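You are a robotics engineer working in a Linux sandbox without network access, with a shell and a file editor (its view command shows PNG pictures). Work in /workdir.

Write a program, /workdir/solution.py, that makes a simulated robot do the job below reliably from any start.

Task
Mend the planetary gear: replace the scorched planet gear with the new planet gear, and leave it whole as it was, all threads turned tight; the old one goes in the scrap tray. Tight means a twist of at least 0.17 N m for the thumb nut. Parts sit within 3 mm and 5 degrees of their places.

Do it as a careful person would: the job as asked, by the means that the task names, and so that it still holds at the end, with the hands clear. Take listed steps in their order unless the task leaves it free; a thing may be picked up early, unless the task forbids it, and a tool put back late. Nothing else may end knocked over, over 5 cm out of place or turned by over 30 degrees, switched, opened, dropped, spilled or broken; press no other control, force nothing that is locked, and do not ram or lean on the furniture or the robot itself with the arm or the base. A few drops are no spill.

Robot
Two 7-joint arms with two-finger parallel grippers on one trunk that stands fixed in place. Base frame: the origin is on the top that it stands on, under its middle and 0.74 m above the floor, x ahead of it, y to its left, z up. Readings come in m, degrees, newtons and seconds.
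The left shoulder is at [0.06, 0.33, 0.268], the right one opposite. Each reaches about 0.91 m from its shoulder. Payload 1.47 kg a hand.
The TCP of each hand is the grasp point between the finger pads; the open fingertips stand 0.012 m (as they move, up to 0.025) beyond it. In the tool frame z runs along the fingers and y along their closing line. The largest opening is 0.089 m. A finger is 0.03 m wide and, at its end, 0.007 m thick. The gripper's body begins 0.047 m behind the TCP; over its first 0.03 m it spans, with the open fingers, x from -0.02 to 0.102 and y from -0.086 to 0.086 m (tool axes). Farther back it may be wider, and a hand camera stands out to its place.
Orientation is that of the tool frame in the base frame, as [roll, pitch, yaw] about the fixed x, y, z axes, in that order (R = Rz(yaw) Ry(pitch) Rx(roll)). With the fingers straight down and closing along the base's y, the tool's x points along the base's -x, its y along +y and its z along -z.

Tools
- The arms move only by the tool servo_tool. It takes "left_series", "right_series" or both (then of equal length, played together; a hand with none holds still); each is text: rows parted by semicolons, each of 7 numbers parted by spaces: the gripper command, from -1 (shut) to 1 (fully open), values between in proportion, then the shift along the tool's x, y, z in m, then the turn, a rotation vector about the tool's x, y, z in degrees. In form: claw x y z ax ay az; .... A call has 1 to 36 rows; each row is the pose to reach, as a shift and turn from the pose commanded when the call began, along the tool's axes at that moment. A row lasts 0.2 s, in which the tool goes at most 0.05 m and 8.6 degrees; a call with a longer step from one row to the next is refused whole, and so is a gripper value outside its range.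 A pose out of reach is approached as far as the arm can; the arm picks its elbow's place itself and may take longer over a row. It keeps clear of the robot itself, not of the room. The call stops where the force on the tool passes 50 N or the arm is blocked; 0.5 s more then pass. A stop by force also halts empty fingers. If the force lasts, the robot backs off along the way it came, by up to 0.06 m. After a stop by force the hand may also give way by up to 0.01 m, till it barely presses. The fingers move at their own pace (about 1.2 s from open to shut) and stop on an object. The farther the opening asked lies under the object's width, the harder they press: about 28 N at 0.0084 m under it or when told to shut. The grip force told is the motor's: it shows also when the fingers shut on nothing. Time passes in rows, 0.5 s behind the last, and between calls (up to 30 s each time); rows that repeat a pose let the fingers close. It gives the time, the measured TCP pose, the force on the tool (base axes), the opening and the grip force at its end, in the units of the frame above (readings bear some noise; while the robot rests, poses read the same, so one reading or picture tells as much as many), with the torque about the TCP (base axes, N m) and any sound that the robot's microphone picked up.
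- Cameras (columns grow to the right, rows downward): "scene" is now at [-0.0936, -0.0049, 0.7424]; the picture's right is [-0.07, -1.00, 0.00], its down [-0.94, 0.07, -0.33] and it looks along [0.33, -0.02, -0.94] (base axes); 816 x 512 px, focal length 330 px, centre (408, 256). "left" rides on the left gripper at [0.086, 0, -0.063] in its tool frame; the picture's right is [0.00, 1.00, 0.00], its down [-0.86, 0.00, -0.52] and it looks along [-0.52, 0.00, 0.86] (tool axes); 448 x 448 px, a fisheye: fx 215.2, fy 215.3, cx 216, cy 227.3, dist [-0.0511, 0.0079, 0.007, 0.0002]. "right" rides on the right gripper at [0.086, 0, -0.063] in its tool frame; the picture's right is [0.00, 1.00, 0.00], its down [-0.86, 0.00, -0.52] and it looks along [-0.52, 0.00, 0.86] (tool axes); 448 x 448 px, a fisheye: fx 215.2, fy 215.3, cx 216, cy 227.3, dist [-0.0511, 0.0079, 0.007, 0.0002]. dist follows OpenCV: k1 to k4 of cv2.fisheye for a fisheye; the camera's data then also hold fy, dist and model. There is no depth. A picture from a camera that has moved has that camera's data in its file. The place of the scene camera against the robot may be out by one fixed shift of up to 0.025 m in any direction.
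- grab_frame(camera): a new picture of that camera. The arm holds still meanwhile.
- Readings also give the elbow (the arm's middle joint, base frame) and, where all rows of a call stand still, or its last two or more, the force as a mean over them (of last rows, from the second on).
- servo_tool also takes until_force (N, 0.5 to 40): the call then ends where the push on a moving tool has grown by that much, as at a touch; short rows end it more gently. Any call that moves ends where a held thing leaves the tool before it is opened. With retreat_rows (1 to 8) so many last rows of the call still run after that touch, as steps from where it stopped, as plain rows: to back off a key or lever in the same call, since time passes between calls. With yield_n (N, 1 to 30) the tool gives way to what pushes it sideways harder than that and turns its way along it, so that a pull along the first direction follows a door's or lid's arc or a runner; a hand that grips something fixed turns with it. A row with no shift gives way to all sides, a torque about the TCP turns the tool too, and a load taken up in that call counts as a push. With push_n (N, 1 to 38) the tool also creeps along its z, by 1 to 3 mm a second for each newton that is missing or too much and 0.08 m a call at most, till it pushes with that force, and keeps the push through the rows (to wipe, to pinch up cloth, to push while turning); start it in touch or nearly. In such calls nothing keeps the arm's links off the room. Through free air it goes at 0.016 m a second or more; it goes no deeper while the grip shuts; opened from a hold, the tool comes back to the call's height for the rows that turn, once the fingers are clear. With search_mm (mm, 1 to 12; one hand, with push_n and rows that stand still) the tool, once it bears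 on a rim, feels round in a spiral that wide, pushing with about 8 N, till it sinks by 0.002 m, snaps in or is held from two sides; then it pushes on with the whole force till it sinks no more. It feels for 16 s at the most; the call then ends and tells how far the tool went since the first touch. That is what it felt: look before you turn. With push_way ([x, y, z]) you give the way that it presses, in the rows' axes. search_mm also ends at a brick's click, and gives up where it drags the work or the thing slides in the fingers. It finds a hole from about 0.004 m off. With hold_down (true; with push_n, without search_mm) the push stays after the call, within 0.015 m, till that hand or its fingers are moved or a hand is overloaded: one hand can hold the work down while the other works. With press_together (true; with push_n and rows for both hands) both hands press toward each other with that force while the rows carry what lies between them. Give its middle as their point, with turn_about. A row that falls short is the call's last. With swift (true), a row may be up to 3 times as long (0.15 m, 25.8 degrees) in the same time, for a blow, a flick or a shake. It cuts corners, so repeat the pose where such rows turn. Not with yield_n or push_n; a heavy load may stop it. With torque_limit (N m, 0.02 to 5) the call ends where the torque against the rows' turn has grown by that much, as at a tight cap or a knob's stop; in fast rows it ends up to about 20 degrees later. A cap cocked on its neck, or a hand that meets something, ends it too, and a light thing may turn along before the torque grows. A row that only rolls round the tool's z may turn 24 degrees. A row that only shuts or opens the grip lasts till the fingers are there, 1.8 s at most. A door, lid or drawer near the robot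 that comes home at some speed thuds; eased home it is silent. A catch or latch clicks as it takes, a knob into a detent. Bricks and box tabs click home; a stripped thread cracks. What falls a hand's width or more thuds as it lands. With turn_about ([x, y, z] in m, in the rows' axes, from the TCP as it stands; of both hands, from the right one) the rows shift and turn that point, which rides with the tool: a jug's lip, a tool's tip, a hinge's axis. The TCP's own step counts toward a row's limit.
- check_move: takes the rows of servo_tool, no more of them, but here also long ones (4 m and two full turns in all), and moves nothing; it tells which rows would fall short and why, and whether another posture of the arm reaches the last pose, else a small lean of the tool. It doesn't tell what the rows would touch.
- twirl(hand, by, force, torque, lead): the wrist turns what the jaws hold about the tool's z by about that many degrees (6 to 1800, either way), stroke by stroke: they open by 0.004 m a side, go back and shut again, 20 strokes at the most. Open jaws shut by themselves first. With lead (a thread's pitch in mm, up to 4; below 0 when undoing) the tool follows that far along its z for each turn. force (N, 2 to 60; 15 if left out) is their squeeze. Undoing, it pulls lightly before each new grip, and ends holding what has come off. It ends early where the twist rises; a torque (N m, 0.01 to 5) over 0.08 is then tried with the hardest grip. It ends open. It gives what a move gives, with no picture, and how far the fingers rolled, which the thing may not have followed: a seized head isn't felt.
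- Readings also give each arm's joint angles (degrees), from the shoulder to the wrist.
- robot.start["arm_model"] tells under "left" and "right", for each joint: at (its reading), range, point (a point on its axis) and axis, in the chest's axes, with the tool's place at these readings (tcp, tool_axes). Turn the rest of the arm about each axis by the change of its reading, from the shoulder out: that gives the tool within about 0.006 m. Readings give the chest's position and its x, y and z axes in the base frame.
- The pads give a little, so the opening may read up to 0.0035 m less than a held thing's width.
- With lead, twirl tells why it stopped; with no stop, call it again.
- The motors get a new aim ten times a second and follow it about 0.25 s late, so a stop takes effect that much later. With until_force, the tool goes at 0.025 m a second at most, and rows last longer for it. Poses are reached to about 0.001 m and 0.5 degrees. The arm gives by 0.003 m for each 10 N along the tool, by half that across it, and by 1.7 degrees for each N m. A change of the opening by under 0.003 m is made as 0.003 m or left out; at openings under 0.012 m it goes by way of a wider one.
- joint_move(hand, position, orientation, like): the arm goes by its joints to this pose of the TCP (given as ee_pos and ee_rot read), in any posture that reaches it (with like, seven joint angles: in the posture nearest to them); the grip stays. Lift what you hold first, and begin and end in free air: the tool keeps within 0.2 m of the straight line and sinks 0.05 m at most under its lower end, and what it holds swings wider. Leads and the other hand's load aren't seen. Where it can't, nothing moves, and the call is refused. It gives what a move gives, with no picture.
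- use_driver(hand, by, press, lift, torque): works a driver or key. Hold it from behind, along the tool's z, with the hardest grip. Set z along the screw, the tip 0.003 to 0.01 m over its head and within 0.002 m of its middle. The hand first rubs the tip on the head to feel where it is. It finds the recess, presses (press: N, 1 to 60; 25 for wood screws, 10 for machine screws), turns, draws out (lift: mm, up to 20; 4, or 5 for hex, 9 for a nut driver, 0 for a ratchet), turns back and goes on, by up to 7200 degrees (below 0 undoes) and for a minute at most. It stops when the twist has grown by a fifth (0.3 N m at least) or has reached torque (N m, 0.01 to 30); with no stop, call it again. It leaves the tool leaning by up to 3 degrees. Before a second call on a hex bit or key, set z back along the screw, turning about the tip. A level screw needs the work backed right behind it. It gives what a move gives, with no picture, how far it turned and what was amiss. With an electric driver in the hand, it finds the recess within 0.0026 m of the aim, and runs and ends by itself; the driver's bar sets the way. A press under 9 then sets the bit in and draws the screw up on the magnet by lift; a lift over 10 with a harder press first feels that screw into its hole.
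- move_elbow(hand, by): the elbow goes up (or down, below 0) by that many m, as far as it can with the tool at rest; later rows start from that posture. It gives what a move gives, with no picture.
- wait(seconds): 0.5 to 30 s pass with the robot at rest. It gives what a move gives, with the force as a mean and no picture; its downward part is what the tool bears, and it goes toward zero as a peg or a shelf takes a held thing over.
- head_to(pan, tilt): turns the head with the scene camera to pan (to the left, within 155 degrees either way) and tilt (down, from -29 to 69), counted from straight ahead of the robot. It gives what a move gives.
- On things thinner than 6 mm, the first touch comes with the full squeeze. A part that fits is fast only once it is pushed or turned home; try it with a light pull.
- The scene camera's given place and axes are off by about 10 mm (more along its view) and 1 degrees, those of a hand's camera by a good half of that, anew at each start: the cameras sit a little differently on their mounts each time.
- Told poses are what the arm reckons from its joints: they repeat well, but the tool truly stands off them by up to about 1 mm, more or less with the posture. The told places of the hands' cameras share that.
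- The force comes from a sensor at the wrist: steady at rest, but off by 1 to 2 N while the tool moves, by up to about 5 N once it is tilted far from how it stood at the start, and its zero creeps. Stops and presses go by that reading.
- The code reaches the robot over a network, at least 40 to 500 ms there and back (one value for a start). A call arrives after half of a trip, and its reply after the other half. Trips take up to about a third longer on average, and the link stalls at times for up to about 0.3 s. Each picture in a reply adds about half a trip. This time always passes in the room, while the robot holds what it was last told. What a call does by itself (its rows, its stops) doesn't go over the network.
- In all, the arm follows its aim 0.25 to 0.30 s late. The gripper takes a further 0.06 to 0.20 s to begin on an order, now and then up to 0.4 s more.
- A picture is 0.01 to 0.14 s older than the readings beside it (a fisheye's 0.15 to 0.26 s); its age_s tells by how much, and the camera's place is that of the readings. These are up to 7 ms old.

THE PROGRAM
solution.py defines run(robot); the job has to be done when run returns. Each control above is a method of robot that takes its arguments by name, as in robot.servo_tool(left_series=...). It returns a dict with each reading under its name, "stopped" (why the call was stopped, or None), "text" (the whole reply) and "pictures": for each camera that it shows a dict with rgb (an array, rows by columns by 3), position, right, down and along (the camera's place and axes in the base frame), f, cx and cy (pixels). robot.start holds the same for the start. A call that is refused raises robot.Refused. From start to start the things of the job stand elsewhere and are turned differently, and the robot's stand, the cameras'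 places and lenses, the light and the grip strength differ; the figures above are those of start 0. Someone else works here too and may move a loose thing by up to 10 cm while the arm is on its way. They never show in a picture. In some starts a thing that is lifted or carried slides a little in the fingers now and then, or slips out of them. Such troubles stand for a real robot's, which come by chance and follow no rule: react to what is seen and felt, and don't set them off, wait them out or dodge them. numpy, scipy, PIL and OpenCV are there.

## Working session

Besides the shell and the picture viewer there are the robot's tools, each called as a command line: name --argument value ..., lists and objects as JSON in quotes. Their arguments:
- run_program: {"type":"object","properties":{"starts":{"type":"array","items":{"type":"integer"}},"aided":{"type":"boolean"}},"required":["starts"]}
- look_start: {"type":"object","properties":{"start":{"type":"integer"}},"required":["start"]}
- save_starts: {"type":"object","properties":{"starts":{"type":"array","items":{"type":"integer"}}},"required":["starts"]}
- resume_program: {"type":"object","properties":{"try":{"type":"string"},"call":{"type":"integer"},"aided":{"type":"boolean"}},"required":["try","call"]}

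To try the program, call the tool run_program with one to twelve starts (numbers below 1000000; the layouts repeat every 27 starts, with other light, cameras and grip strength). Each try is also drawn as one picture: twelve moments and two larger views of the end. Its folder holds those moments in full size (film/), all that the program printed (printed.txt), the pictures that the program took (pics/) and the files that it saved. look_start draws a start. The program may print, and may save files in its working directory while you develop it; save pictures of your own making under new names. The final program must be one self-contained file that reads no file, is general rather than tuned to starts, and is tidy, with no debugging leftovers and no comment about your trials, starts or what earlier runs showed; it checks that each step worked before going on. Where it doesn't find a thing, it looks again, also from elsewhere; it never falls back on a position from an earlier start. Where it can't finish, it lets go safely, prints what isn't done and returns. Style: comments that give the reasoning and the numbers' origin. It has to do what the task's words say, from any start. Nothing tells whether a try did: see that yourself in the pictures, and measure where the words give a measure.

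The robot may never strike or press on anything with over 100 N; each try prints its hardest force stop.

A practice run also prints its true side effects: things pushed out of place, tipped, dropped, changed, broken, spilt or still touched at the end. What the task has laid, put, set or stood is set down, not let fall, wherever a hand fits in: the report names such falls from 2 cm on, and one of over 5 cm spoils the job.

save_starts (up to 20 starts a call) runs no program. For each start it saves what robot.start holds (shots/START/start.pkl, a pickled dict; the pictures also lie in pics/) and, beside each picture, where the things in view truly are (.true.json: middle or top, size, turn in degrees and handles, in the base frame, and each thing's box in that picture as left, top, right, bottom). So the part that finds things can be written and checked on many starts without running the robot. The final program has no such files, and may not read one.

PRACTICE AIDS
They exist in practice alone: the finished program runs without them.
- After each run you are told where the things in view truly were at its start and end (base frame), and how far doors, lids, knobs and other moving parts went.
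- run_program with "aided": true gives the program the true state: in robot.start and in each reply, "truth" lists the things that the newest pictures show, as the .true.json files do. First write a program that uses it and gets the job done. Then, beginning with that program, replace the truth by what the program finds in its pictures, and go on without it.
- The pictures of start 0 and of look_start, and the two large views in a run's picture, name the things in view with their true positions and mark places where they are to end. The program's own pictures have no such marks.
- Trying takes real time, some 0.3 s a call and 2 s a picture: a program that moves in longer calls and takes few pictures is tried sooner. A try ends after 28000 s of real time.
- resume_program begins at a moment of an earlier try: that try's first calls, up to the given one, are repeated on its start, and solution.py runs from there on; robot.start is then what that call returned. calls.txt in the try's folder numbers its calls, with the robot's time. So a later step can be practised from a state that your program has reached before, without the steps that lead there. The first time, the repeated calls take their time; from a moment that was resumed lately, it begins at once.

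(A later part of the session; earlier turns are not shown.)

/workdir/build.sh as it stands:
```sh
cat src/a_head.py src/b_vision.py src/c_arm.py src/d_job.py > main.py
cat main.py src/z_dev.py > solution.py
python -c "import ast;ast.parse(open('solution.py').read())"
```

run_program --starts '[0,1,4,7,9,13,16,22]' --aided true

```text
start 0: the program ran to its end; ended at 122 s after 103 calls; force stops 0; side effects: none; picture: runs/053_start0/film.png
truly, at the start (base frame, m): ring gear middle [0.145, -0.035, 0.022], turned -180.0 degrees; planet gear middle [0.1, -0.035, 0.026], turned -170.0 degrees; planet gear middle [0.168, -0.074, 0.026], turned -50.0 degrees; planet gear middle [0.268, 0.085, 0.012], turned 5.0 degrees; sun gear middle [0.145, -0.035, 0.045], turned -180.0 degrees; planet carrier middle [0.134, -0.035, 0.049], turned 90.0 degrees; thumb nut middle [0.1, -0.035, 0.056], turned 90.0 degrees; thumb nut middle [0.167, -0.074, 0.056], turned 90.0 degrees; thumb nut middle [0.168, 0.004, 0.056], turned 90.0 degrees; hand wheel middle [0.145, -0.035, 0.078], turned -180.0 degrees; scorched planet gear middle [0.167, 0.004, 0.026], turned 70.0 degrees; scrap top [0.22, 0.24, 0.004], turned 90.0 degrees; scrap tray middle [0.22, 0.24, 0.012], turned 90.0 degrees
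truly, at the end (base frame, m): ring gear middle [0.145, -0.035, 0.022], turned -180.0 degrees; planet gear middle [0.1, -0.035, 0.026], turned -170.0 degrees; planet gear middle [0.168, -0.074, 0.026], turned -50.0 degrees; planet gear middle [0.268, 0.085, 0.012], turned 5.0 degrees; sun gear middle [0.145, -0.035, 0.045], turned 180.0 degrees; planet carrier middle [0.134, -0.035, 0.049], turned 90.0 degrees; thumb nut middle [0.1, -0.035, 0.056], turned 90.0 degrees; thumb nut middle [0.167, -0.074, 0.056], turned 90.0 degrees; thumb nut middle [0.168, 0.004, 0.056], turned 90.0 degrees; hand wheel middle [0.145, -0.035, 0.078], turned -144.0 degrees; scorched planet gear middle [0.167, 0.004, 0.026], turned 70.0 degrees; scrap top [0.22, 0.24, 0.004], turned 90.0 degrees; wheel middle [0.206, -0.86, 0.025], turned 180.0 degrees; spacer middle [0.195, -0.79, 0.027], turned 90.0 degrees; wheel chock middle [0.205, -0.86, 0.004], turned 90.0 degrees; gear motor middle [0.285, -0.857, 0.01], turned -90.0 degrees
misled by -45
Not done: (wheel only)

start 1: the program ran to its end; ended at 145 s after 106 calls; force stops 0; side effects: none; picture: runs/053_start1/film.png
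truly, at the start (base frame, m): ring gear middle [0.145, 0.065, 0.022], turned -180.0 degrees; planet gear middle [0.1, 0.065, 0.026], turned -170.0 degrees; planet gear middle [0.168, 0.026, 0.026], turned -50.0 degrees; planet gear middle [0.2, 0.224, 0.012], turned -124.0 degrees; sun gear middle [0.145, 0.065, 0.045], turned -180.0 degrees; planet carrier middle [0.134, 0.065, 0.049], turned 90.0 degrees; thumb nut middle [0.1, 0.065, 0.056], turned 90.0 degrees; thumb nut middle [0.167, 0.026, 0.056], turned 90.0 degrees; thumb nut middle [0.168, 0.104, 0.056], turned 90.0 degrees; hand wheel middle [0.145, 0.065, 0.078], turned -180.0 degrees; scorched planet gear middle [0.167, 0.104, 0.026], turned 70.0 degrees; scrap top [0.22, 0.34, 0.004], turned 90.0 degrees; scrap tray middle [0.22, 0.34, 0.012], turned 90.0 degrees
truly, at the end (base frame, m): ring gear middle [0.145, 0.065, 0.022], turned -180.0 degrees; planet gear middle [0.1, 0.065, 0.026], turned -170.0 degrees; planet gear middle [0.168, 0.026, 0.026], turned -50.0 degrees; planet gear middle [0.2, 0.224, 0.012], turned -124.0 degrees; sun gear middle [0.145, 0.065, 0.045], turned 180.0 degrees; planet carrier middle [0.134, 0.065, 0.049], turned 90.0 degrees; thumb nut middle [0.1, 0.065, 0.056], turned 90.0 degrees; thumb nut middle [0.167, 0.026, 0.056], turned 90.0 degrees; thumb nut middle [0.168, 0.104, 0.056], turned 90.0 degrees; hand wheel middle [0.145, 0.065, 0.078], turned 17.0 degrees; scorched planet gear middle [0.167, 0.104, 0.026], turned 70.0 degrees; scrap top [0.22, 0.34, 0.004], turned 90.0 degrees; robot chassis middle [0.152, -0.895, 0.03], turned 90.0 degrees; gripper plate middle [0.185, 0.84, 0.024], turned 94.0 degrees; wheel middle [0.206, -0.76, 0.025], turned 180.0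 degrees; adapter disc middle [0.29, 0.9, 0.007], turned 110.0 degrees
misled by 171
Not done: (wheel only)

start 4: the program ran to its end; ended at 133 s after 103 calls; force stops 0; side effects: none; picture: runs/053_start4/film.png
truly, at the start (base frame, m): ring gear middle [0.155, 0.035, 0.022], turned 0.0 degrees; planet gear middle [0.2, 0.035, 0.026], turned 10.0 degrees; planet gear middle [0.133, 0.074, 0.026], turned 130.0 degrees; planet gear middle [0.097, -0.091, 0.012], turned -69.0 degrees; sun gear middle [0.155, 0.035, 0.045], turned 0.0 degrees; planet carrier middle [0.166, 0.035, 0.049], turned -90.0 degrees; thumb nut middle [0.2, 0.035, 0.056], turned -90.0 degrees; thumb nut middle [0.133, 0.074, 0.056], turned -90.0 degrees; thumb nut middle [0.132, -0.004, 0.056], turned -90.0 degrees; hand wheel middle [0.155, 0.035, 0.078], turned 0.0 degrees; scorched planet gear middle [0.132, -0.004, 0.026], turned -110.0 degrees; scrap top [0.104, -0.211, 0.004], turned -169.0 degrees; leaflet middle [0.436, 0.068, 0.133], turned -106.0 degrees; scrap tray middle [0.104, -0.211, 0.012], turned -169.0 degrees
truly, at the end (base frame, m): ring gear middle [0.155, 0.035, 0.022], turned 0.0 degrees; planet gear middle [0.2, 0.035, 0.026], turned 10.0 degrees; planet gear middle [0.133, 0.074, 0.026], turned 130.0 degrees; planet gear middle [0.097, -0.091, 0.012], turned -69.0 degrees; sun gear middle [0.155, 0.035, 0.045], turned 0.0 degrees; planet carrier middle [0.166, 0.035, 0.049], turned -90.0 degrees; thumb nut middle [0.2, 0.035, 0.056], turned -90.0 degrees; thumb nut middle [0.133, 0.074, 0.056], turned -90.0 degrees; thumb nut middle [0.132, -0.004, 0.056], turned -90.0 degrees; hand wheel middle [0.155, 0.035, 0.078], turned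 91.0 degrees; scorched planet gear middle [0.132, -0.004, 0.026], turned -110.0 degrees; scrap top [0.104, -0.211, 0.004], turned -169.0 degrees; leaflet middle [0.418, -0.935, 0.133], turned -90.0 degrees; vacuum gauge middle [0.21, -0.81, 0.018], turned -90.0 degrees; wheel middle [0.095, 0.86, 0.025], turned 0.0 degrees; spacer middle [0.105, 0.79, 0.027], turned -90.0 degrees
misled by -99
Not done: (wheel only)

start 7: the program ran to its end; ended at 139 s after 102 calls; force stops 0; side effects: none; picture: runs/053_start7/film.png
truly, at the start (base frame, m): ring gear middle [0.145, -0.035, 0.022], turned -180.0 degrees; planet gear middle [0.1, -0.035, 0.026], turned -170.0 degrees; planet gear middle [0.168, -0.074, 0.026], turned -50.0 degrees; planet gear middle [0.07, 0.156, 0.012], turned -170.0 degrees; sun gear middle [0.145, -0.035, 0.045], turned -180.0 degrees; planet carrier middle [0.134, -0.035, 0.049], turned 90.0 degrees; thumb nut middle [0.1, -0.035, 0.056], turned 90.0 degrees; thumb nut middle [0.167, -0.074, 0.056], turned 90.0 degrees; thumb nut middle [0.168, 0.004, 0.056], turned 90.0 degrees; hand wheel middle [0.145, -0.035, 0.078], turned -180.0 degrees; scorched planet gear middle [0.167, 0.004, 0.026], turned 70.0 degrees; scrap top [0.288, 0.141, 0.004], turned 57.0 degrees; scrap tray middle [0.288, 0.141, 0.012], turned 57.0 degrees
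truly, at the end (base frame, m): ring gear middle [0.145, -0.035, 0.022], turned -180.0 degrees; planet gear middle [0.1, -0.035, 0.026], turned -170.0 degrees; planet gear middle [0.168, -0.074, 0.026], turned -50.0 degrees; planet gear middle [0.07, 0.156, 0.012], turned -170.0 degrees; sun gear middle [0.145, -0.035, 0.045], turned 180.0 degrees; planet carrier middle [0.134, -0.035, 0.049], turned 90.0 degrees; thumb nut middle [0.1, -0.035, 0.056], turned 90.0 degrees; thumb nut middle [0.167, -0.074, 0.056], turned 90.0 degrees; thumb nut middle [0.168, 0.004, 0.056], turned 90.0 degrees; hand wheel middle [0.145, -0.035, 0.078], turned 16.0 degrees; scorched planet gear middle [0.168, 0.004, 0.026], turned 70.0 degrees; scrap top [0.288, 0.141, 0.004], turned 57.0 degrees; wheel middle [0.206, -0.86, 0.025], turned 180.0 degrees; spacer middle [0.195, -0.79, 0.027], turned 90.0 degrees; wheel chock middle [0.205, -0.86, 0.004], turned 90.0 degrees; gear motor middle [0.285, -0.857, 0.01], turned -90.0 degrees
misled by 171
Not done: (wheel only)

start 9: the program ran to its end; ended at 162 s after 131 calls; force stops 0; side effects: none; picture: runs/053_start9/film.png
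truly, at the start (base frame, m): ring gear middle [0.155, 0.035, 0.022], turned 0.0 degrees; planet gear middle [0.2, 0.035, 0.026], turned 10.0 degrees; planet gear middle [0.132, 0.074, 0.026], turned 130.0 degrees; planet gear middle [0.177, -0.119, 0.012], turned -37.0 degrees; sun gear middle [0.155, 0.035, 0.045], turned 0.0 degrees; planet carrier middle [0.166, 0.035, 0.049], turned -90.0 degrees; thumb nut middle [0.2, 0.035, 0.056], turned -90.0 degrees; thumb nut middle [0.133, 0.074, 0.056], turned -90.0 degrees; thumb nut middle [0.132, -0.004, 0.056], turned -90.0 degrees; hand wheel middle [0.155, 0.035, 0.078], turned 0.0 degrees; scorched planet gear middle [0.133, -0.004, 0.026], turned -110.0 degrees; scrap top [0.033, -0.184, 0.004], turned -98.0 degrees; leaflet middle [0.459, -0.041, 0.133], turned -84.0 degrees
truly, at the end (base frame, m): ring gear middle [0.155, 0.035, 0.022], turned 0.0 degrees; planet gear middle [0.2, 0.035, 0.026], turned 10.0 degrees; planet gear middle [0.132, 0.074, 0.026], turned 130.0 degrees; planet gear middle [0.177, -0.119, 0.012], turned -37.0 degrees; sun gear middle [0.155, 0.035, 0.045], turned 1.0 degrees; planet carrier middle [0.166, 0.035, 0.049], turned -90.0 degrees; thumb nut middle [0.2, 0.035, 0.056], turned -90.0 degrees; thumb nut middle [0.133, 0.074, 0.056], turned -90.0 degrees; thumb nut middle [0.132, -0.004, 0.056], turned -90.0 degrees; hand wheel middle [0.155, 0.035, 0.078], turned -128.0 degrees; scorched planet gear middle [0.133, -0.004, 0.026], turned -110.0 degrees; scrap top [0.033, -0.184, 0.004], turned -98.0 degrees; leaflet middle [0.419, -0.935, 0.133], turned -90.0 degrees; vacuum gauge middle [0.21, -0.81, 0.018], turned -90.0 degrees; motor driver middle [0.255, 0.855,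 0.011], turned -90.0 degrees; brass thumb nut middle [0.18, 0.865, 0.007], turned -90.0 degrees
misled by 135
Mishap with the hand wheel: the hand wheel has slid in the fingers
Not done: (wheel only)

start 13: the program ran to its end; ended at 154 s after 105 calls; force stops 0; side effects: none; picture: runs/053_start13/film.png
truly, at the start (base frame, m): ring gear middle [0.155, 0.035, 0.022], turned 0.0 degrees; planet gear middle [0.2, 0.035, 0.026], turned 10.0 degrees; planet gear middle [0.133, 0.074, 0.026], turned 130.0 degrees; planet gear middle [0.089, 0.176, 0.012], turned -176.0 degrees; sun gear middle [0.155, 0.035, 0.045], turned 0.0 degrees; planet carrier middle [0.166, 0.035, 0.049], turned -90.0 degrees; thumb nut middle [0.2, 0.035, 0.056], turned -90.0 degrees; thumb nut middle [0.133, 0.074, 0.056], turned -90.0 degrees; thumb nut middle [0.132, -0.004, 0.056], turned -90.0 degrees; hand wheel middle [0.155, 0.035, 0.078], turned 0.0 degrees; scorched planet gear middle [0.132, -0.004, 0.026], turned -110.0 degrees; scrap top [0.116, -0.14, 0.004], turned 150.0 degrees; leaflet middle [0.463, 0.063, 0.133], turned -90.0 degrees; scrap tray middle [0.116, -0.14, 0.012], turned 150.0 degrees
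truly, at the end (base frame, m): ring gear middle [0.155, 0.035, 0.022], turned 0.0 degrees; planet gear middle [0.2, 0.035, 0.026], turned 10.0 degrees; planet gear middle [0.133, 0.074, 0.026], turned 130.0 degrees; planet gear middle [0.089, 0.176, 0.012], turned -176.0 degrees; sun gear middle [0.155, 0.035, 0.045], turned 0.0 degrees; planet carrier middle [0.166, 0.035, 0.049], turned -90.0 degrees; thumb nut middle [0.2, 0.035, 0.056], turned -90.0 degrees; thumb nut middle [0.133, 0.074, 0.056], turned -90.0 degrees; thumb nut middle [0.132, -0.004, 0.056], turned -90.0 degrees; hand wheel middle [0.155, 0.035, 0.078], turned -91.0 degrees; scorched planet gear middle [0.132, -0.004, 0.026], turned -110.0 degrees; scrap top [0.116, -0.14, 0.004], turned 150.0 degrees; leaflet middle [0.418, -0.935, 0.133], turned -90.0 degrees; vacuum gauge middle [0.21, -0.81, 0.018], turned -90.0 degrees; motor driver middle [0.255, 0.855, 0.011], turned -90.0 degrees; wheel middle [0.095, 0.86, 0.025], turned 0.0 degrees
misled by 99
Not done: (wheel only)

start 16: the program ran to its end; ended at 131 s after 104 calls; force stops 0; side effects: none; picture: runs/053_start16/film.png
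truly, at the start (base frame, m): ring gear middle [0.155, 0.035, 0.022], turned 0.0 degrees; planet gear middle [0.2, 0.035, 0.026], turned 10.0 degrees; planet gear middle [0.132, 0.074, 0.026], turned 130.0 degrees; planet gear middle [0.185, -0.12, 0.012], turned -139.0 degrees; sun gear middle [0.155, 0.035, 0.045], turned 0.0 degrees; planet carrier middle [0.166, 0.035, 0.049], turned -90.0 degrees; thumb nut middle [0.2, 0.035, 0.056], turned -90.0 degrees; thumb nut middle [0.133, 0.074, 0.056], turned -90.0 degrees; thumb nut middle [0.132, -0.004, 0.056], turned -90.0 degrees; hand wheel middle [0.155, 0.035, 0.078], turned 0.0 degrees; scorched planet gear middle [0.133, -0.004, 0.026], turned -110.0 degrees; scrap top [0.022, -0.155, 0.004], turned -76.0 degrees; leaflet middle [0.349, 0.121, 0.133], turned -90.0 degrees
truly, at the end (base frame, m): ring gear middle [0.155, 0.035, 0.022], turned 0.0 degrees; planet gear middle [0.2, 0.035, 0.026], turned 10.0 degrees; planet gear middle [0.132, 0.074, 0.026], turned 130.0 degrees; planet gear middle [0.185, -0.12, 0.012], turned -139.0 degrees; sun gear middle [0.155, 0.035, 0.045], turned 0.0 degrees; planet carrier middle [0.166, 0.035, 0.049], turned -90.0 degrees; thumb nut middle [0.2, 0.035, 0.056], turned -90.0 degrees; thumb nut middle [0.133, 0.074, 0.056], turned -90.0 degrees; thumb nut middle [0.132, -0.004, 0.056], turned -90.0 degrees; hand wheel middle [0.155, 0.035, 0.078], turned 0.0 degrees; scorched planet gear middle [0.133, -0.004, 0.026], turned -110.0 degrees; scrap top [0.022, -0.155, 0.004], turned -76.0 degrees; leaflet middle [0.419, -0.935, 0.133], turned -90.0 degrees; vacuum gauge middle [0.21, -0.81, 0.018], turned -90.0 degrees; wheel middle [0.094, 0.86, 0.025], turned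 0.0 degrees; spacer middle [0.105, 0.79, 0.027], turned -90.0 degrees
misled by 7
Not done: (wheel only)

start 22: the program ran to its end; ended at 136 s after 104 calls; force stops 0; side effects: none; picture: runs/053_start22/film.png
truly, at the start (base frame, m): ring gear middle [0.155, 0.035, 0.022], turned 0.0 degrees; planet gear middle [0.2, 0.035, 0.026], turned 10.0 degrees; planet gear middle [0.133, 0.074, 0.026], turned 130.0 degrees; planet gear middle [0.21, -0.113, 0.012], turned -23.0 degrees; sun gear middle [0.155, 0.035, 0.045], turned 0.0 degrees; planet carrier middle [0.166, 0.035, 0.049], turned -90.0 degrees; thumb nut middle [0.2, 0.035, 0.056], turned -90.0 degrees; thumb nut middle [0.133, 0.074, 0.056], turned -90.0 degrees; thumb nut middle [0.132, -0.004, 0.056], turned -90.0 degrees; hand wheel middle [0.155, 0.035, 0.078], turned 0.0 degrees; scorched planet gear middle [0.132, -0.004, 0.026], turned -110.0 degrees; scrap top [0.074, -0.147, 0.004], turned -2.0 degrees; leaflet middle [0.426, 0.116, 0.133], turned -105.0 degrees
truly, at the end (base frame, m): ring gear middle [0.155, 0.035, 0.022], turned 0.0 degrees; planet gear middle [0.2, 0.035, 0.026], turned 10.0 degrees; planet gear middle [0.133, 0.074, 0.026], turned 130.0 degrees; planet gear middle [0.21, -0.113, 0.012], turned -23.0 degrees; sun gear middle [0.155, 0.035, 0.045], turned 0.0 degrees; planet carrier middle [0.166, 0.035, 0.049], turned -90.0 degrees; thumb nut middle [0.2, 0.035, 0.056], turned -90.0 degrees; thumb nut middle [0.133, 0.074, 0.056], turned -90.0 degrees; thumb nut middle [0.132, -0.004, 0.056], turned -90.0 degrees; hand wheel middle [0.155, 0.035, 0.078], turned 1.0 degrees; scorched planet gear middle [0.132, -0.004, 0.026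], turned -110.0 degrees; scrap top [0.074, -0.147, 0.004], turned -2.0 degrees; leaflet middle [0.418, -0.935, 0.133], turned -90.0 degrees; vacuum gauge middle [0.21, -0.81, 0.018], turned -90.0 degrees; brass thumb nut middle [0.18, 0.865, 0.007], turned -90.0 degrees; wheel middle [0.095, 0.86, 0.025], turned 0.0 degrees
misled by -8
Not done: (wheel only)
```

```bash
cd /workdir && sh build.sh && python dev/final.py && cp final.py solution.py && cp final.py old/final_v14.py && rm -rf old/src_v14 && cp -r src old/src_v14; grep -c -E "open\(|pickle|traceback|note\(|truth|_wheel_only" solution.py; awk 'length>120' solution.py | wc -l; python -m py_compile solution.py && tail -12 solution.py; ls runs | grep -o 'start[0-9]*' | sed 's/start//' | sort -n | uniq | tail -3
```

```text
never called run
1894 lines
0
0
            arm.stand_by()


def run(robot):
    job = Job(robot)
    undone = job.work()
    if job.arm is not None:
        job.leave()
    if undone:
        print('Not done:', ', '.join(undone))
    else:
        print('The planetary gear is mended. Thumb nuts:', ', '.join(f'{nut.twist:.2f} N m' for nut in job.nuts))
138
139
140
```

run_program --starts '[141,142,143,144,145,146,147,148,149,150,151,152]'

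```text
start 141: the program ran to its end; ended at 1194 s after 528 calls; force stops 0; side effects: none; picture: runs/054_start141/film.png
truly, at the start (base frame, m): ring gear middle [0.145, -0.035, 0.022], turned -180.0 degrees; planet gear middle [0.1, -0.035, 0.026], turned -170.0 degrees; planet gear middle [0.168, -0.074, 0.026], turned -50.0 degrees; planet gear middle [0.123, 0.099, 0.012], turned -75.0 degrees; sun gear middle [0.145, -0.035, 0.045], turned -180.0 degrees; planet carrier middle [0.134, -0.035, 0.049], turned 90.0 degrees; thumb nut middle [0.1, -0.035, 0.056], turned 90.0 degrees; thumb nut middle [0.167, -0.074, 0.056], turned 90.0 degrees; thumb nut middle [0.168, 0.004, 0.056], turned 90.0 degrees; hand wheel middle [0.145, -0.035, 0.078], turned -180.0 degrees; scorched planet gear middle [0.167, 0.004, 0.026], turned 70.0 degrees; scrap top [0.22, 0.24, 0.004], turned 90.0 degrees; scrap tray middle [0.22, 0.24, 0.012], turned 90.0 degrees
truly, at the end (base frame, m): ring gear middle [0.145, -0.035, 0.022], turned -180.0 degrees; planet gear middle [0.1, -0.035, 0.026], turned -170.0 degrees; planet gear middle [0.167, -0.074, 0.026], turned -50.0 degrees; planet gear middle [0.167, 0.004, 0.026], turned -10.0 degrees; sun gear middle [0.145, -0.035, 0.045], turned 180.0 degrees; planet carrier middle [0.134, -0.035, 0.049], turned 90.0 degrees; thumb nut middle [0.1, -0.035, 0.056], turned 54.0 degrees; thumb nut middle [0.167, -0.074, 0.056], turned -101.0 degrees; thumb nut middle [0.167, 0.004, 0.056], turned 169.0 degrees; hand wheel middle [0.145, -0.035, 0.078], turned 179.0 degrees; scorched planet gear middle [0.217, 0.241, 0.016], turned 10.0 degrees; scrap top [0.22, 0.24, 0.004], turned 90.0 degrees;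 wheel middle [0.206, -0.86, 0.025], turned 180.0 degrees; spacer middle [0.195, -0.79, 0.027], turned 90.0 degrees; wheel chock middle [0.205, -0.86, 0.004], turned 90.0 degrees; gear motor middle [0.285, -0.857, 0.01], turned -90.0 degrees
The planetary gear is mended. Thumb nuts: 0.31 N m, 0.29 N m, 0.28 N m

start 142: the program ran to its end; ended at 1194 s after 525 calls; force stops 0; side effects: none; picture: runs/054_start142/film.png
truly, at the start (base frame, m): ring gear middle [0.145, -0.035, 0.022], turned -180.0 degrees; planet gear middle [0.1, -0.035, 0.026], turned -170.0 degrees; planet gear middle [0.168, -0.074, 0.026], turned -50.0 degrees; planet gear middle [0.07, 0.156, 0.012], turned -170.0 degrees; sun gear middle [0.145, -0.035, 0.045], turned -180.0 degrees; planet carrier middle [0.134, -0.035, 0.049], turned 90.0 degrees; thumb nut middle [0.1, -0.035, 0.056], turned 90.0 degrees; thumb nut middle [0.167, -0.074, 0.056], turned 90.0 degrees; thumb nut middle [0.168, 0.004, 0.056], turned 90.0 degrees; hand wheel middle [0.145, -0.035, 0.078], turned -180.0 degrees; scorched planet gear middle [0.167, 0.004, 0.026], turned 70.0 degrees; scrap top [0.288, 0.141, 0.004], turned 57.0 degrees; scrap tray middle [0.288, 0.141, 0.012], turned 57.0 degrees
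truly, at the end (base frame, m): ring gear middle [0.145, -0.035, 0.022], turned -180.0 degrees; planet gear middle [0.1, -0.035, 0.026], turned -170.0 degrees; planet gear middle [0.167, -0.074, 0.026], turned -51.0 degrees; planet gear middle [0.167, 0.004, 0.026], turned -109.0 degrees; sun gear middle [0.145, -0.035, 0.045], turned -180.0 degrees; planet carrier middle [0.134, -0.035, 0.049], turned 90.0 degrees; thumb nut middle [0.1, -0.035, 0.056], turned -126.0 degrees; thumb nut middle [0.167, -0.074, 0.056], turned -166.0 degrees; thumb nut middle [0.167, 0.004, 0.056], turned -170.0 degrees; hand wheel middle [0.145, -0.035, 0.078], turned 179.0 degrees; scorched planet gear middle [0.286, 0.142, 0.016], turned 11.0 degrees; scrap top [0.288, 0.141, 0.004], turned 57.0 degrees; wheel middle [0.206, -0.86, 0.025], turned 180.0 degrees; spacer middle [0.195, -0.79, 0.027], turned 90.0 degrees; wheel chock middle [0.205, -0.86, 0.004], turned 90.0 degrees; gear motor middle [0.285, -0.857, 0.01], turned -90.0 degrees
The planetary gear is mended. Thumb nuts: 0.32 N m, 0.30 N m, 0.30 N m

start 143: the program ran to its end; ended at 1067 s after 536 calls; force stops 0; side effects: none; picture: runs/054_start143/film.png
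truly, at the start (base frame, m): ring gear middle [0.155, 0.035, 0.022], turned 0.0 degrees; planet gear middle [0.2, 0.035, 0.026], turned 10.0 degrees; planet gear middle [0.132, 0.074, 0.026], turned 130.0 degrees; planet gear middle [0.182, -0.222, 0.012], turned 122.0 degrees; sun gear middle [0.155, 0.035, 0.045], turned 0.0 degrees; planet carrier middle [0.166, 0.035, 0.049], turned -90.0 degrees; thumb nut middle [0.2, 0.035, 0.056], turned -90.0 degrees; thumb nut middle [0.133, 0.074, 0.056], turned -90.0 degrees; thumb nut middle [0.132, -0.004, 0.056], turned -90.0 degrees; hand wheel middle [0.155, 0.035, 0.078], turned 0.0 degrees; scorched planet gear middle [0.133, -0.004, 0.026], turned -110.0 degrees; scrap top [0.015, -0.151, 0.004], turned 177.0 degrees; leaflet middle [0.368, 0.099, 0.133], turned -88.0 degrees
truly, at the end (base frame, m): ring gear middle [0.155, 0.035, 0.022], turned 0.0 degrees; planet gear middle [0.2, 0.035, 0.026], turned 10.0 degrees; planet gear middle [0.133, 0.074, 0.026], turned 130.0 degrees; planet gear middle [0.133, -0.004, 0.026], turned 170.0 degrees; sun gear middle [0.155, 0.035, 0.045], turned 0.0 degrees; planet carrier middle [0.166, 0.035, 0.049], turned -90.0 degrees; thumb nut middle [0.2, 0.035, 0.056], turned -14.0 degrees; thumb nut middle [0.133, 0.074, 0.056], turned -76.0 degrees; thumb nut middle [0.133, -0.004, 0.056], turned 14.0 degrees; hand wheel middle [0.155, 0.035, 0.078], turned 1.0 degrees; scorched planet gear middle [0.017, -0.15, 0.016], turned -170.0 degrees; scrap top [0.015, -0.151, 0.004], turned 177.0 degrees; leaflet middle [0.419, -0.935, 0.133], turned -90.0 degrees; vacuum gauge middle [0.21, -0.81, 0.018], turned -90.0 degrees; gauge stand middle [0.21, -0.81, 0.005],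 turned -90.0 degrees; leaflet middle [0.449, 0.995, 0.133], turned -90.0 degrees
The planetary gear is mended. Thumb nuts: 0.32 N m, 0.28 N m, 0.27 N m

start 144: the program ran to its end; ended at 1252 s after 572 calls; force stops 0; side effects: none; picture: runs/054_start144/film.png
truly, at the start (base frame, m): ring gear middle [0.155, 0.035, 0.022], turned 0.0 degrees; planet gear middle [0.2, 0.035, 0.026], turned 10.0 degrees; planet gear middle [0.133, 0.074, 0.026], turned 130.0 degrees; planet gear middle [0.177, -0.119, 0.012], turned -37.0 degrees; sun gear middle [0.155, 0.035, 0.045], turned 0.0 degrees; planet carrier middle [0.166, 0.035, 0.049], turned -90.0 degrees; thumb nut middle [0.2, 0.035, 0.056], turned -90.0 degrees; thumb nut middle [0.133, 0.074, 0.056], turned -90.0 degrees; thumb nut middle [0.132, -0.004, 0.056], turned -90.0 degrees; hand wheel middle [0.155, 0.035, 0.078], turned 0.0 degrees; scorched planet gear middle [0.132, -0.004, 0.026], turned -110.0 degrees; scrap top [0.033, -0.184, 0.004], turned -98.0 degrees; leaflet middle [0.459, -0.041, 0.133], turned -84.0 degrees
truly, at the end (base frame, m): ring gear middle [0.155, 0.035, 0.022], turned 0.0 degrees; planet gear middle [0.2, 0.035, 0.026], turned 10.0 degrees; planet gear middle [0.132, 0.074, 0.026], turned 130.0 degrees; planet gear middle [0.133, -0.005, 0.026], turned 30.0 degrees; sun gear middle [0.155, 0.035, 0.045], turned 0.0 degrees; planet carrier middle [0.166, 0.035, 0.049], turned -89.0 degrees; thumb nut middle [0.2, 0.035, 0.056], turned -99.0 degrees; thumb nut middle [0.133, 0.074, 0.056], turned -17.0 degrees; thumb nut middle [0.132, -0.004, 0.056], turned 50.0 degrees; hand wheel middle [0.155, 0.035, 0.078], turned 1.0 degrees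; scorched planet gear middle [0.032, -0.185, 0.016], turned -169.0 degrees; scrap top [0.033, -0.184, 0.004], turned -98.0 degrees; leaflet middle [0.418, -0.935, 0.133], turned -90.0 degrees; vacuum gauge middle [0.21, -0.81, 0.018], turned -90.0 degrees; wheel middle [0.095, 0.86, 0.025], turned 0.0 degrees; gauge stand middle [0.21, -0.81, 0.005], turned -90.0 degrees
The planetary gear is mended. Thumb nuts: 0.27 N m, 0.33 N m, 0.29 N m

start 145: the program ran to its end; ended at 996 s after 533 calls; force stops 0; side effects: none; picture: runs/054_start145/film.png
truly, at the start (base frame, m): ring gear middle [0.145, 0.015, 0.022], turned -180.0 degrees; planet gear middle [0.1, 0.015, 0.026], turned -170.0 degrees; planet gear middle [0.168, -0.024, 0.026], turned -50.0 degrees; planet gear middle [0.292, 0.029, 0.012], turned 80.0 degrees; sun gear middle [0.145, 0.015, 0.045], turned -180.0 degrees; planet carrier middle [0.134, 0.015, 0.049], turned 90.0 degrees; thumb nut middle [0.1, 0.015, 0.056], turned 90.0 degrees; thumb nut middle [0.167, -0.024, 0.056], turned 90.0 degrees; thumb nut middle [0.168, 0.054, 0.056], turned 90.0 degrees; hand wheel middle [0.145, 0.015, 0.078], turned -180.0 degrees; scorched planet gear middle [0.167, 0.054, 0.026], turned 70.0 degrees; scrap top [0.175, 0.186, 0.004], turned -78.0 degrees; scrap tray middle [0.175, 0.186, 0.012], turned -78.0 degrees
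truly, at the end (base frame, m): ring gear middle [0.145, 0.015, 0.022], turned -180.0 degrees; planet gear middle [0.1, 0.015, 0.026], turned -170.0 degrees; planet gear middle [0.167, -0.024, 0.026], turned -50.0 degrees; planet gear middle [0.168, 0.054, 0.026], turned 130.0 degrees; sun gear middle [0.145, 0.015, 0.045], turned 179.0 degrees; planet carrier middle [0.134, 0.015, 0.049], turned 90.0 degrees; thumb nut middle [0.1, 0.015, 0.056], turned -153.0 degrees; thumb nut middle [0.167, -0.024, 0.056], turned -170.0 degrees; thumb nut middle [0.167, 0.054, 0.056], turned 173.0 degrees; hand wheel middle [0.145, 0.015, 0.078], turned 179.0 degrees; scorched planet gear middle [0.175, 0.186, 0.016], turned 11.0 degrees; scrap top [0.175, 0.186, 0.004], turned -78.0 degrees; wheel middle [0.206, -0.81, 0.025], turned 180.0 degrees; robot chassis middle [0.152, -0.945, 0.03], turned 90.0 degrees; vacuum gauge middle [0.09, 0.86, 0.018], turned 90.0 degrees; adapter disc middle [0.29, 0.85, 0.007], turned 110.0 degrees
The planetary gear is mended. Thumb nuts: 0.30 N m, 0.30 N m, 0.29 N m

start 146: the program ran to its end; ended at 1037 s after 541 calls; force stops 0; side effects: none; picture: runs/054_start146/film.png
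truly, at the start (base frame, m): ring gear middle [0.155, 0.035, 0.022], turned 0.0 degrees; planet gear middle [0.2, 0.035, 0.026], turned 10.0 degrees; planet gear middle [0.133, 0.074, 0.026], turned 130.0 degrees; planet gear middle [0.158, -0.159, 0.012], turned -86.0 degrees; sun gear middle [0.155, 0.035, 0.045], turned 0.0 degrees; planet carrier middle [0.166, 0.035, 0.049], turned -90.0 degrees; thumb nut middle [0.2, 0.035, 0.056], turned -90.0 degrees; thumb nut middle [0.133, 0.074, 0.056], turned -90.0 degrees; thumb nut middle [0.132, -0.004, 0.056], turned -90.0 degrees; hand wheel middle [0.155, 0.035, 0.078], turned 0.0 degrees; scorched planet gear middle [0.132, -0.004, 0.026], turned -110.0 degrees; scrap top [0.007, -0.138, 0.004], turned -97.0 degrees; leaflet middle [0.467, -0.005, 0.133], turned -102.0 degrees
truly, at the end (base frame, m): ring gear middle [0.155, 0.035, 0.022], turned 0.0 degrees; planet gear middle [0.2, 0.035, 0.026], turned 10.0 degrees; planet gear middle [0.133, 0.074, 0.026], turned 130.0 degrees; planet gear middle [0.133, -0.005, 0.026], turned -30.0 degrees; sun gear middle [0.155, 0.035, 0.045], turned 0.0 degrees; planet carrier middle [0.167, 0.035, 0.049], turned -90.0 degrees; thumb nut middle [0.2, 0.035, 0.056], turned -140.0 degrees; thumb nut middle [0.133, 0.074, 0.056], turned -33.0 degrees; thumb nut middle [0.132, -0.004, 0.056], turned 53.0 degrees; hand wheel middle [0.155, 0.035, 0.078], turned 0.0 degrees; scorched planet gear middle [0.005, -0.139, 0.016], turned -169.0 degrees; scrap top [0.007, -0.138, 0.004], turned -97.0 degrees; leaflet middle [0.418, -0.935, 0.133], turned -90.0 degrees; vacuum gauge middle [0.21, -0.81, 0.018], turned -90.0 degrees; spacer middle [0.105, 0.79, 0.027], turned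 -90.0 degrees; gauge stand middle [0.21, -0.81, 0.005], turned -90.0 degrees
The planetary gear is mended. Thumb nuts: 0.32 N m, 0.31 N m, 0.30 N m

start 147: the program ran to its end; ended at 1101 s after 539 calls; force stops 0; side effects: none; picture: runs/054_start147/film.png
truly, at the start (base frame, m): ring gear middle [0.145, -0.085, 0.022], turned -180.0 degrees; planet gear middle [0.1, -0.085, 0.026], turned -170.0 degrees; planet gear middle [0.168, -0.124, 0.026], turned -50.0 degrees; planet gear middle [0.245, 0.072, 0.012], turned -49.0 degrees; sun gear middle [0.145, -0.085, 0.045], turned -180.0 degrees; planet carrier middle [0.134, -0.085, 0.049], turned 90.0 degrees; thumb nut middle [0.1, -0.085, 0.056], turned 90.0 degrees; thumb nut middle [0.167, -0.124, 0.056], turned 90.0 degrees; thumb nut middle [0.168, -0.046, 0.056], turned 90.0 degrees; hand wheel middle [0.145, -0.085, 0.078], turned -180.0 degrees; scorched planet gear middle [0.167, -0.046, 0.026], turned 70.0 degrees; scrap top [0.22, 0.19, 0.004], turned 90.0 degrees; scrap tray middle [0.22, 0.19, 0.012], turned 90.0 degrees
truly, at the end (base frame, m): ring gear middle [0.145, -0.085, 0.022], turned -180.0 degrees; planet gear middle [0.1, -0.085, 0.026], turned -170.0 degrees; planet gear middle [0.168, -0.124, 0.026], turned -50.0 degrees; planet gear middle [0.167, -0.046, 0.026], turned 10.0 degrees; sun gear middle [0.145, -0.085, 0.045], turned -179.0 degrees; planet carrier middle [0.133, -0.085, 0.049], turned 90.0 degrees; thumb nut middle [0.1, -0.085, 0.056], turned 147.0 degrees; thumb nut middle [0.168, -0.124, 0.056], turned -172.0 degrees; thumb nut middle [0.167, -0.046, 0.056], turned 102.0 degrees; hand wheel middle [0.145, -0.085, 0.078],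 turned 180.0 degrees; scorched planet gear middle [0.218, 0.191, 0.016], turned 10.0 degrees; scrap top [0.22, 0.19, 0.004], turned 90.0 degrees; wheel middle [0.206, -0.91, 0.025], turned 180.0 degrees; spacer middle [0.195, -0.84, 0.027], turned 90.0 degrees; spacer middle [0.195, -0.8, 0.027], turned 90.0 degrees; spacer middle [0.195, -0.76, 0.027], turned 90.0 degrees
The planetary gear is mended. Thumb nuts: 0.30 N m, 0.28 N m, 0.28 N m

start 148: the program ran to its end; ended at 1097 s after 561 calls; force stops 0; side effects: none; picture: runs/054_start148/film.png
truly, at the start (base frame, m): ring gear middle [0.155, 0.035, 0.022], turned 0.0 degrees; planet gear middle [0.2, 0.035, 0.026], turned 10.0 degrees; planet gear middle [0.133, 0.074, 0.026], turned 130.0 degrees; planet gear middle [0.089, 0.176, 0.012], turned -176.0 degrees; sun gear middle [0.155, 0.035, 0.045], turned 0.0 degrees; planet carrier middle [0.166, 0.035, 0.049], turned -90.0 degrees; thumb nut middle [0.2, 0.035, 0.056], turned -90.0 degrees; thumb nut middle [0.133, 0.074, 0.056], turned -90.0 degrees; thumb nut middle [0.132, -0.004, 0.056], turned -90.0 degrees; hand wheel middle [0.155, 0.035, 0.078], turned 0.0 degrees; scorched planet gear middle [0.132, -0.004, 0.026], turned -110.0 degrees; scrap top [0.116, -0.14, 0.004], turned 150.0 degrees; leaflet middle [0.463, 0.063, 0.133], turned -90.0 degrees
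truly, at the end (base frame, m): ring gear middle [0.155, 0.035, 0.022], turned 0.0 degrees; planet gear middle [0.2, 0.035, 0.026], turned 10.0 degrees; planet gear middle [0.133, 0.074, 0.026], turned 129.0 degrees; planet gear middle [0.133, -0.004, 0.026], turned -110.0 degrees; sun gear middle [0.155, 0.035, 0.045], turned 0.0 degrees; planet carrier middle [0.166, 0.035, 0.049], turned -90.0 degrees; thumb nut middle [0.2, 0.035, 0.056], turned 24.0 degrees; thumb nut middle [0.133, 0.074, 0.056], turned 28.0 degrees; thumb nut middle [0.132, -0.004, 0.056], turned 12.0 degrees; hand wheel middle [0.155, 0.035, 0.078], turned 0.0 degrees; scorched planet gear middle [0.116, -0.138, 0.016], turned -169.0 degrees; scrap top [0.116, -0.14, 0.004], turned 150.0 degrees; leaflet middle [0.418, -0.935, 0.133], turned -90.0 degrees; vacuum gauge middle [0.21, -0.81, 0.018], turned -90.0 degrees; motor driver middle [0.255, 0.855, 0.011], turned -90.0 degrees; wheel middle [0.095, 0.86, 0.025], turned 0.0 degrees
The planetary gear is mended. Thumb nuts: 0.29 N m, 0.28 N m, 0.27 N m

start 149: the program ran to its end; ended at 1231 s after 635 calls; force stops 0; side effects: none; picture: runs/054_start149/film.png
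truly, at the start (base frame, m): ring gear middle [0.145, 0.065, 0.022], turned -180.0 degrees; planet gear middle [0.1, 0.065, 0.026], turned -170.0 degrees; planet gear middle [0.168, 0.026, 0.026], turned -50.0 degrees; planet gear middle [0.283, 0.182, 0.012], turned -72.0 degrees; sun gear middle [0.145, 0.065, 0.045], turned -180.0 degrees; planet carrier middle [0.134, 0.065, 0.049], turned 90.0 degrees; thumb nut middle [0.1, 0.065, 0.056], turned 90.0 degrees; thumb nut middle [0.167, 0.026, 0.056], turned 90.0 degrees; thumb nut middle [0.168, 0.104, 0.056], turned 90.0 degrees; hand wheel middle [0.145, 0.065, 0.078], turned -180.0 degrees; scorched planet gear middle [0.167, 0.104, 0.026], turned 70.0 degrees; scrap top [0.22, 0.34, 0.004], turned 90.0 degrees; scrap tray middle [0.22, 0.34, 0.012], turned 90.0 degrees
truly, at the end (base frame, m): ring gear middle [0.145, 0.065, 0.022], turned -180.0 degrees; planet gear middle [0.1, 0.065, 0.026], turned -170.0 degrees; planet gear middle [0.167, 0.026, 0.026], turned -50.0 degrees; planet gear middle [0.167, 0.105, 0.026], turned -11.0 degrees; sun gear middle [0.145, 0.065, 0.045], turned -180.0 degrees; planet carrier middle [0.134, 0.065, 0.049], turned 90.0 degrees; thumb nut middle [0.1, 0.065, 0.056], turned -173.0 degrees; thumb nut middle [0.167, 0.026, 0.056], turned 165.0 degrees; thumb nut middle [0.167, 0.104, 0.056], turned 51.0 degrees; hand wheel middle [0.145, 0.065, 0.078], turned -180.0 degrees; scorched planet gear middle [0.224, 0.341, 0.016], turned 13.0 degrees; scrap top [0.22, 0.34, 0.004], turned 90.0 degrees; robot chassis middle [0.152, -0.895, 0.03], turned 90.0 degrees; vacuum gauge middle [0.09, 0.91, 0.018], turned 90.0 degrees; gripper plate middle [0.185, 0.84, 0.024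], turned 94.0 degrees; wheel middle [0.206, -0.76, 0.025], turned 180.0 degrees
The planetary gear is mended. Thumb nuts: 0.28 N m, 0.29 N m, 0.28 N m

start 150: the program ran to its end; ended at 1181 s after 535 calls; force stops 0; side effects: none; picture: runs/054_start150/film.png
truly, at the start (base frame, m): ring gear middle [0.155, 0.035, 0.022], turned 0.0 degrees; planet gear middle [0.2, 0.035, 0.026], turned 10.0 degrees; planet gear middle [0.133, 0.074, 0.026], turned 130.0 degrees; planet gear middle [0.156, -0.159, 0.012], turned 120.0 degrees; sun gear middle [0.155, 0.035, 0.045], turned 0.0 degrees; planet carrier middle [0.166, 0.035, 0.049], turned -90.0 degrees; thumb nut middle [0.2, 0.035, 0.056], turned -90.0 degrees; thumb nut middle [0.133, 0.074, 0.056], turned -90.0 degrees; thumb nut middle [0.132, -0.004, 0.056], turned -90.0 degrees; hand wheel middle [0.155, 0.035, 0.078], turned 0.0 degrees; scorched planet gear middle [0.132, -0.004, 0.026], turned -110.0 degrees; scrap top [0.019, -0.173, 0.004], turned 43.0 degrees; leaflet middle [0.449, 0.026, 0.133], turned -90.0 degrees
truly, at the end (base frame, m): ring gear middle [0.155, 0.035, 0.022], turned 0.0 degrees; planet gear middle [0.2, 0.035, 0.026], turned 10.0 degrees; planet gear middle [0.132, 0.074, 0.026], turned 130.0 degrees; planet gear middle [0.133, -0.005, 0.026], turned 170.0 degrees; sun gear middle [0.155, 0.035, 0.045], turned 1.0 degrees; planet carrier middle [0.166, 0.035, 0.049], turned -90.0 degrees; thumb nut middle [0.2, 0.035, 0.056], turned 12.0 degrees; thumb nut middle [0.133, 0.074, 0.056], turned 53.0 degrees; thumb nut middle [0.132, -0.004, 0.056], turned 53.0 degrees; hand wheel middle [0.155, 0.035, 0.078], turned 0.0 degrees; scorched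 planet gear middle [0.021, -0.173, 0.016], turned -169.0 degrees; scrap top [0.019, -0.173, 0.004], turned 43.0 degrees; leaflet middle [0.418, -0.935, 0.133], turned -90.0 degrees; vacuum gauge middle [0.21, -0.81, 0.018], turned -90.0 degrees; gauge stand middle [0.21, -0.81, 0.005], turned -90.0 degrees; leaflet middle [0.449, 0.995, 0.133], turned -90.0 degrees
The planetary gear is mended. Thumb nuts: 0.27 N m, 0.28 N m, 0.28 N m

start 151: the program ran to its end; ended at 1573 s after 1044 calls; force stops 0; side effects: none; picture: runs/054_start151/film.png
truly, at the start (base frame, m): ring gear middle [0.155, 0.035, 0.022], turned 0.0 degrees; planet gear middle [0.2, 0.035, 0.026], turned 10.0 degrees; planet gear middle [0.132, 0.074, 0.026], turned 130.0 degrees; planet gear middle [0.185, -0.12, 0.012], turned -139.0 degrees; sun gear middle [0.155, 0.035, 0.045], turned 0.0 degrees; planet carrier middle [0.166, 0.035, 0.049], turned -90.0 degrees; thumb nut middle [0.2, 0.035, 0.056], turned -90.0 degrees; thumb nut middle [0.133, 0.074, 0.056], turned -90.0 degrees; thumb nut middle [0.132, -0.004, 0.056], turned -90.0 degrees; hand wheel middle [0.155, 0.035, 0.078], turned 0.0 degrees; scorched planet gear middle [0.133, -0.004, 0.026], turned -110.0 degrees; scrap top [0.022, -0.155, 0.004], turned -76.0 degrees; leaflet middle [0.349, 0.121, 0.133], turned -90.0 degrees
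truly, at the end (base frame, m): ring gear middle [0.155, 0.035, 0.022], turned 0.0 degrees; planet gear middle [0.2, 0.035, 0.026], turned 10.0 degrees; planet gear middle [0.133, 0.074, 0.026], turned 130.0 degrees; planet gear middle [0.132, -0.004, 0.026], turned -10.0 degrees; sun gear middle [0.155, 0.035, 0.045], turned 0.0 degrees; planet carrier middle [0.166, 0.034, 0.049], turned -90.0 degrees; thumb nut middle [0.2, 0.035, 0.056], turned 6.0 degrees; thumb nut middle [0.133, 0.074, 0.056], turned 11.0 degrees; thumb nut middle [0.133, -0.004, 0.056], turned 96.0 degrees; hand wheel middle [0.155, 0.035, 0.078], turned 1.0 degrees; scorched planet gear middle [0.02, -0.155, 0.016], turned -170.0 degrees; scrap top [0.022, -0.155, 0.004], turned -76.0 degrees; leaflet middle [0.419, -0.935, 0.133], turned -90.0 degrees; vacuum gauge middle [0.21, -0.81, 0.018], turned -90.0 degrees; wheel middle [0.094, 0.86, 0.025], turned 0.0 degrees; spacer middle [0.105, 0.79, 0.027], turned -90.0 degrees
Mishap with the thumb nut: the arm does not get there
Mishap with the thumb nut: the arm does not get there
Mishap with the thumb nut: the thumb nut is not seen to stand where it was put
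Mishap with the thumb nut: the arm does not get there
The planetary gear is mended. Thumb nuts: 0.28 N m, 0.31 N m, 0.32 N m

start 152: the program ran to its end; ended at 1063 s after 560 calls; force stops 0; side effects: none; picture: runs/054_start152/film.png
truly, at the start (base frame, m): ring gear middle [0.155, 0.035, 0.022], turned 0.0 degrees; planet gear middle [0.2, 0.035, 0.026], turned 10.0 degrees; planet gear middle [0.133, 0.074, 0.026], turned 130.0 degrees; planet gear middle [0.149, -0.116, 0.012], turned 21.0 degrees; sun gear middle [0.155, 0.035, 0.045], turned 0.0 degrees; planet carrier middle [0.166, 0.035, 0.049], turned -90.0 degrees; thumb nut middle [0.2, 0.035, 0.056], turned -90.0 degrees; thumb nut middle [0.133, 0.074, 0.056], turned -90.0 degrees; thumb nut middle [0.132, -0.004, 0.056], turned -90.0 degrees; hand wheel middle [0.155, 0.035, 0.078], turned 0.0 degrees; scorched planet gear middle [0.132, -0.004, 0.026], turned -110.0 degrees; scrap top [0.042, -0.148, 0.004], turned 97.0 degrees; leaflet middle [0.445, 0.158, 0.133], turned -71.0 degrees
truly, at the end (base frame, m): ring gear middle [0.155, 0.035, 0.022], turned 0.0 degrees; planet gear middle [0.2, 0.035, 0.026], turned 10.0 degrees; planet gear middle [0.133, 0.074, 0.026], turned 130.0 degrees; planet gear middle [0.133, -0.004, 0.026], turned 30.0 degrees; sun gear middle [0.155, 0.035, 0.045], turned 0.0 degrees; planet carrier middle [0.166, 0.035, 0.049], turned -89.0 degrees; thumb nut middle [0.2, 0.035, 0.056], turned 93.0 degrees; thumb nut middle [0.133, 0.074, 0.056], turned 11.0 degrees; thumb nut middle [0.132, -0.004, 0.056], turned 99.0 degrees; hand wheel middle [0.155, 0.035, 0.078], turned 1.0 degrees; scorched planet gear middle [0.041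, -0.148, 0.016], turned -169.0 degrees; scrap top [0.042, -0.148, 0.004], turned 97.0 degrees; leaflet middle [0.418, -0.935, 0.133], turned -90.0 degrees; vacuum gauge middle [0.21, -0.81, 0.018], turned -90.0 degrees; gauge stand middle [0.21, -0.81, 0.005], turned -90.0 degrees; leaflet middle [0.449, 0.995, 0.133], turned -90.0 degrees
The planetary gear is mended. Thumb nuts: 0.28 N m, 0.25 N m, 0.29 N m
```

```bash
cd /workdir && cmp solution.py runs/054_start151/solution.py && echo same && python - <<'E'
import cv2,glob,numpy as np,json
fs=sorted(glob.glob('runs/054_start151/pics/*.png'),key=lambda f:int(f.split('/')[-1].split('_')[0]))
fs=[f for f in fs if 'scene' not in f and not f.split('/')[-1].startswith('000')]
print(len(fs)); ims=[]
for f in fs[11:]:
    im=cv2.resize(cv2.imread(f)[40:340,60:380],(200,188)); cv2.putText(im,f.split('/')[-1][:-4],(3,14),0,0.45,(0,255,255),1); ims.append(im)
ims+=[0*ims[0]]*(-len(ims)%10)
cv2.imwrite('/tmp/w.png',np.vstack([np.hstack(ims[k:k+10]) for k in range(0,len(ims),10)]))
E
```

```text
same
135
```

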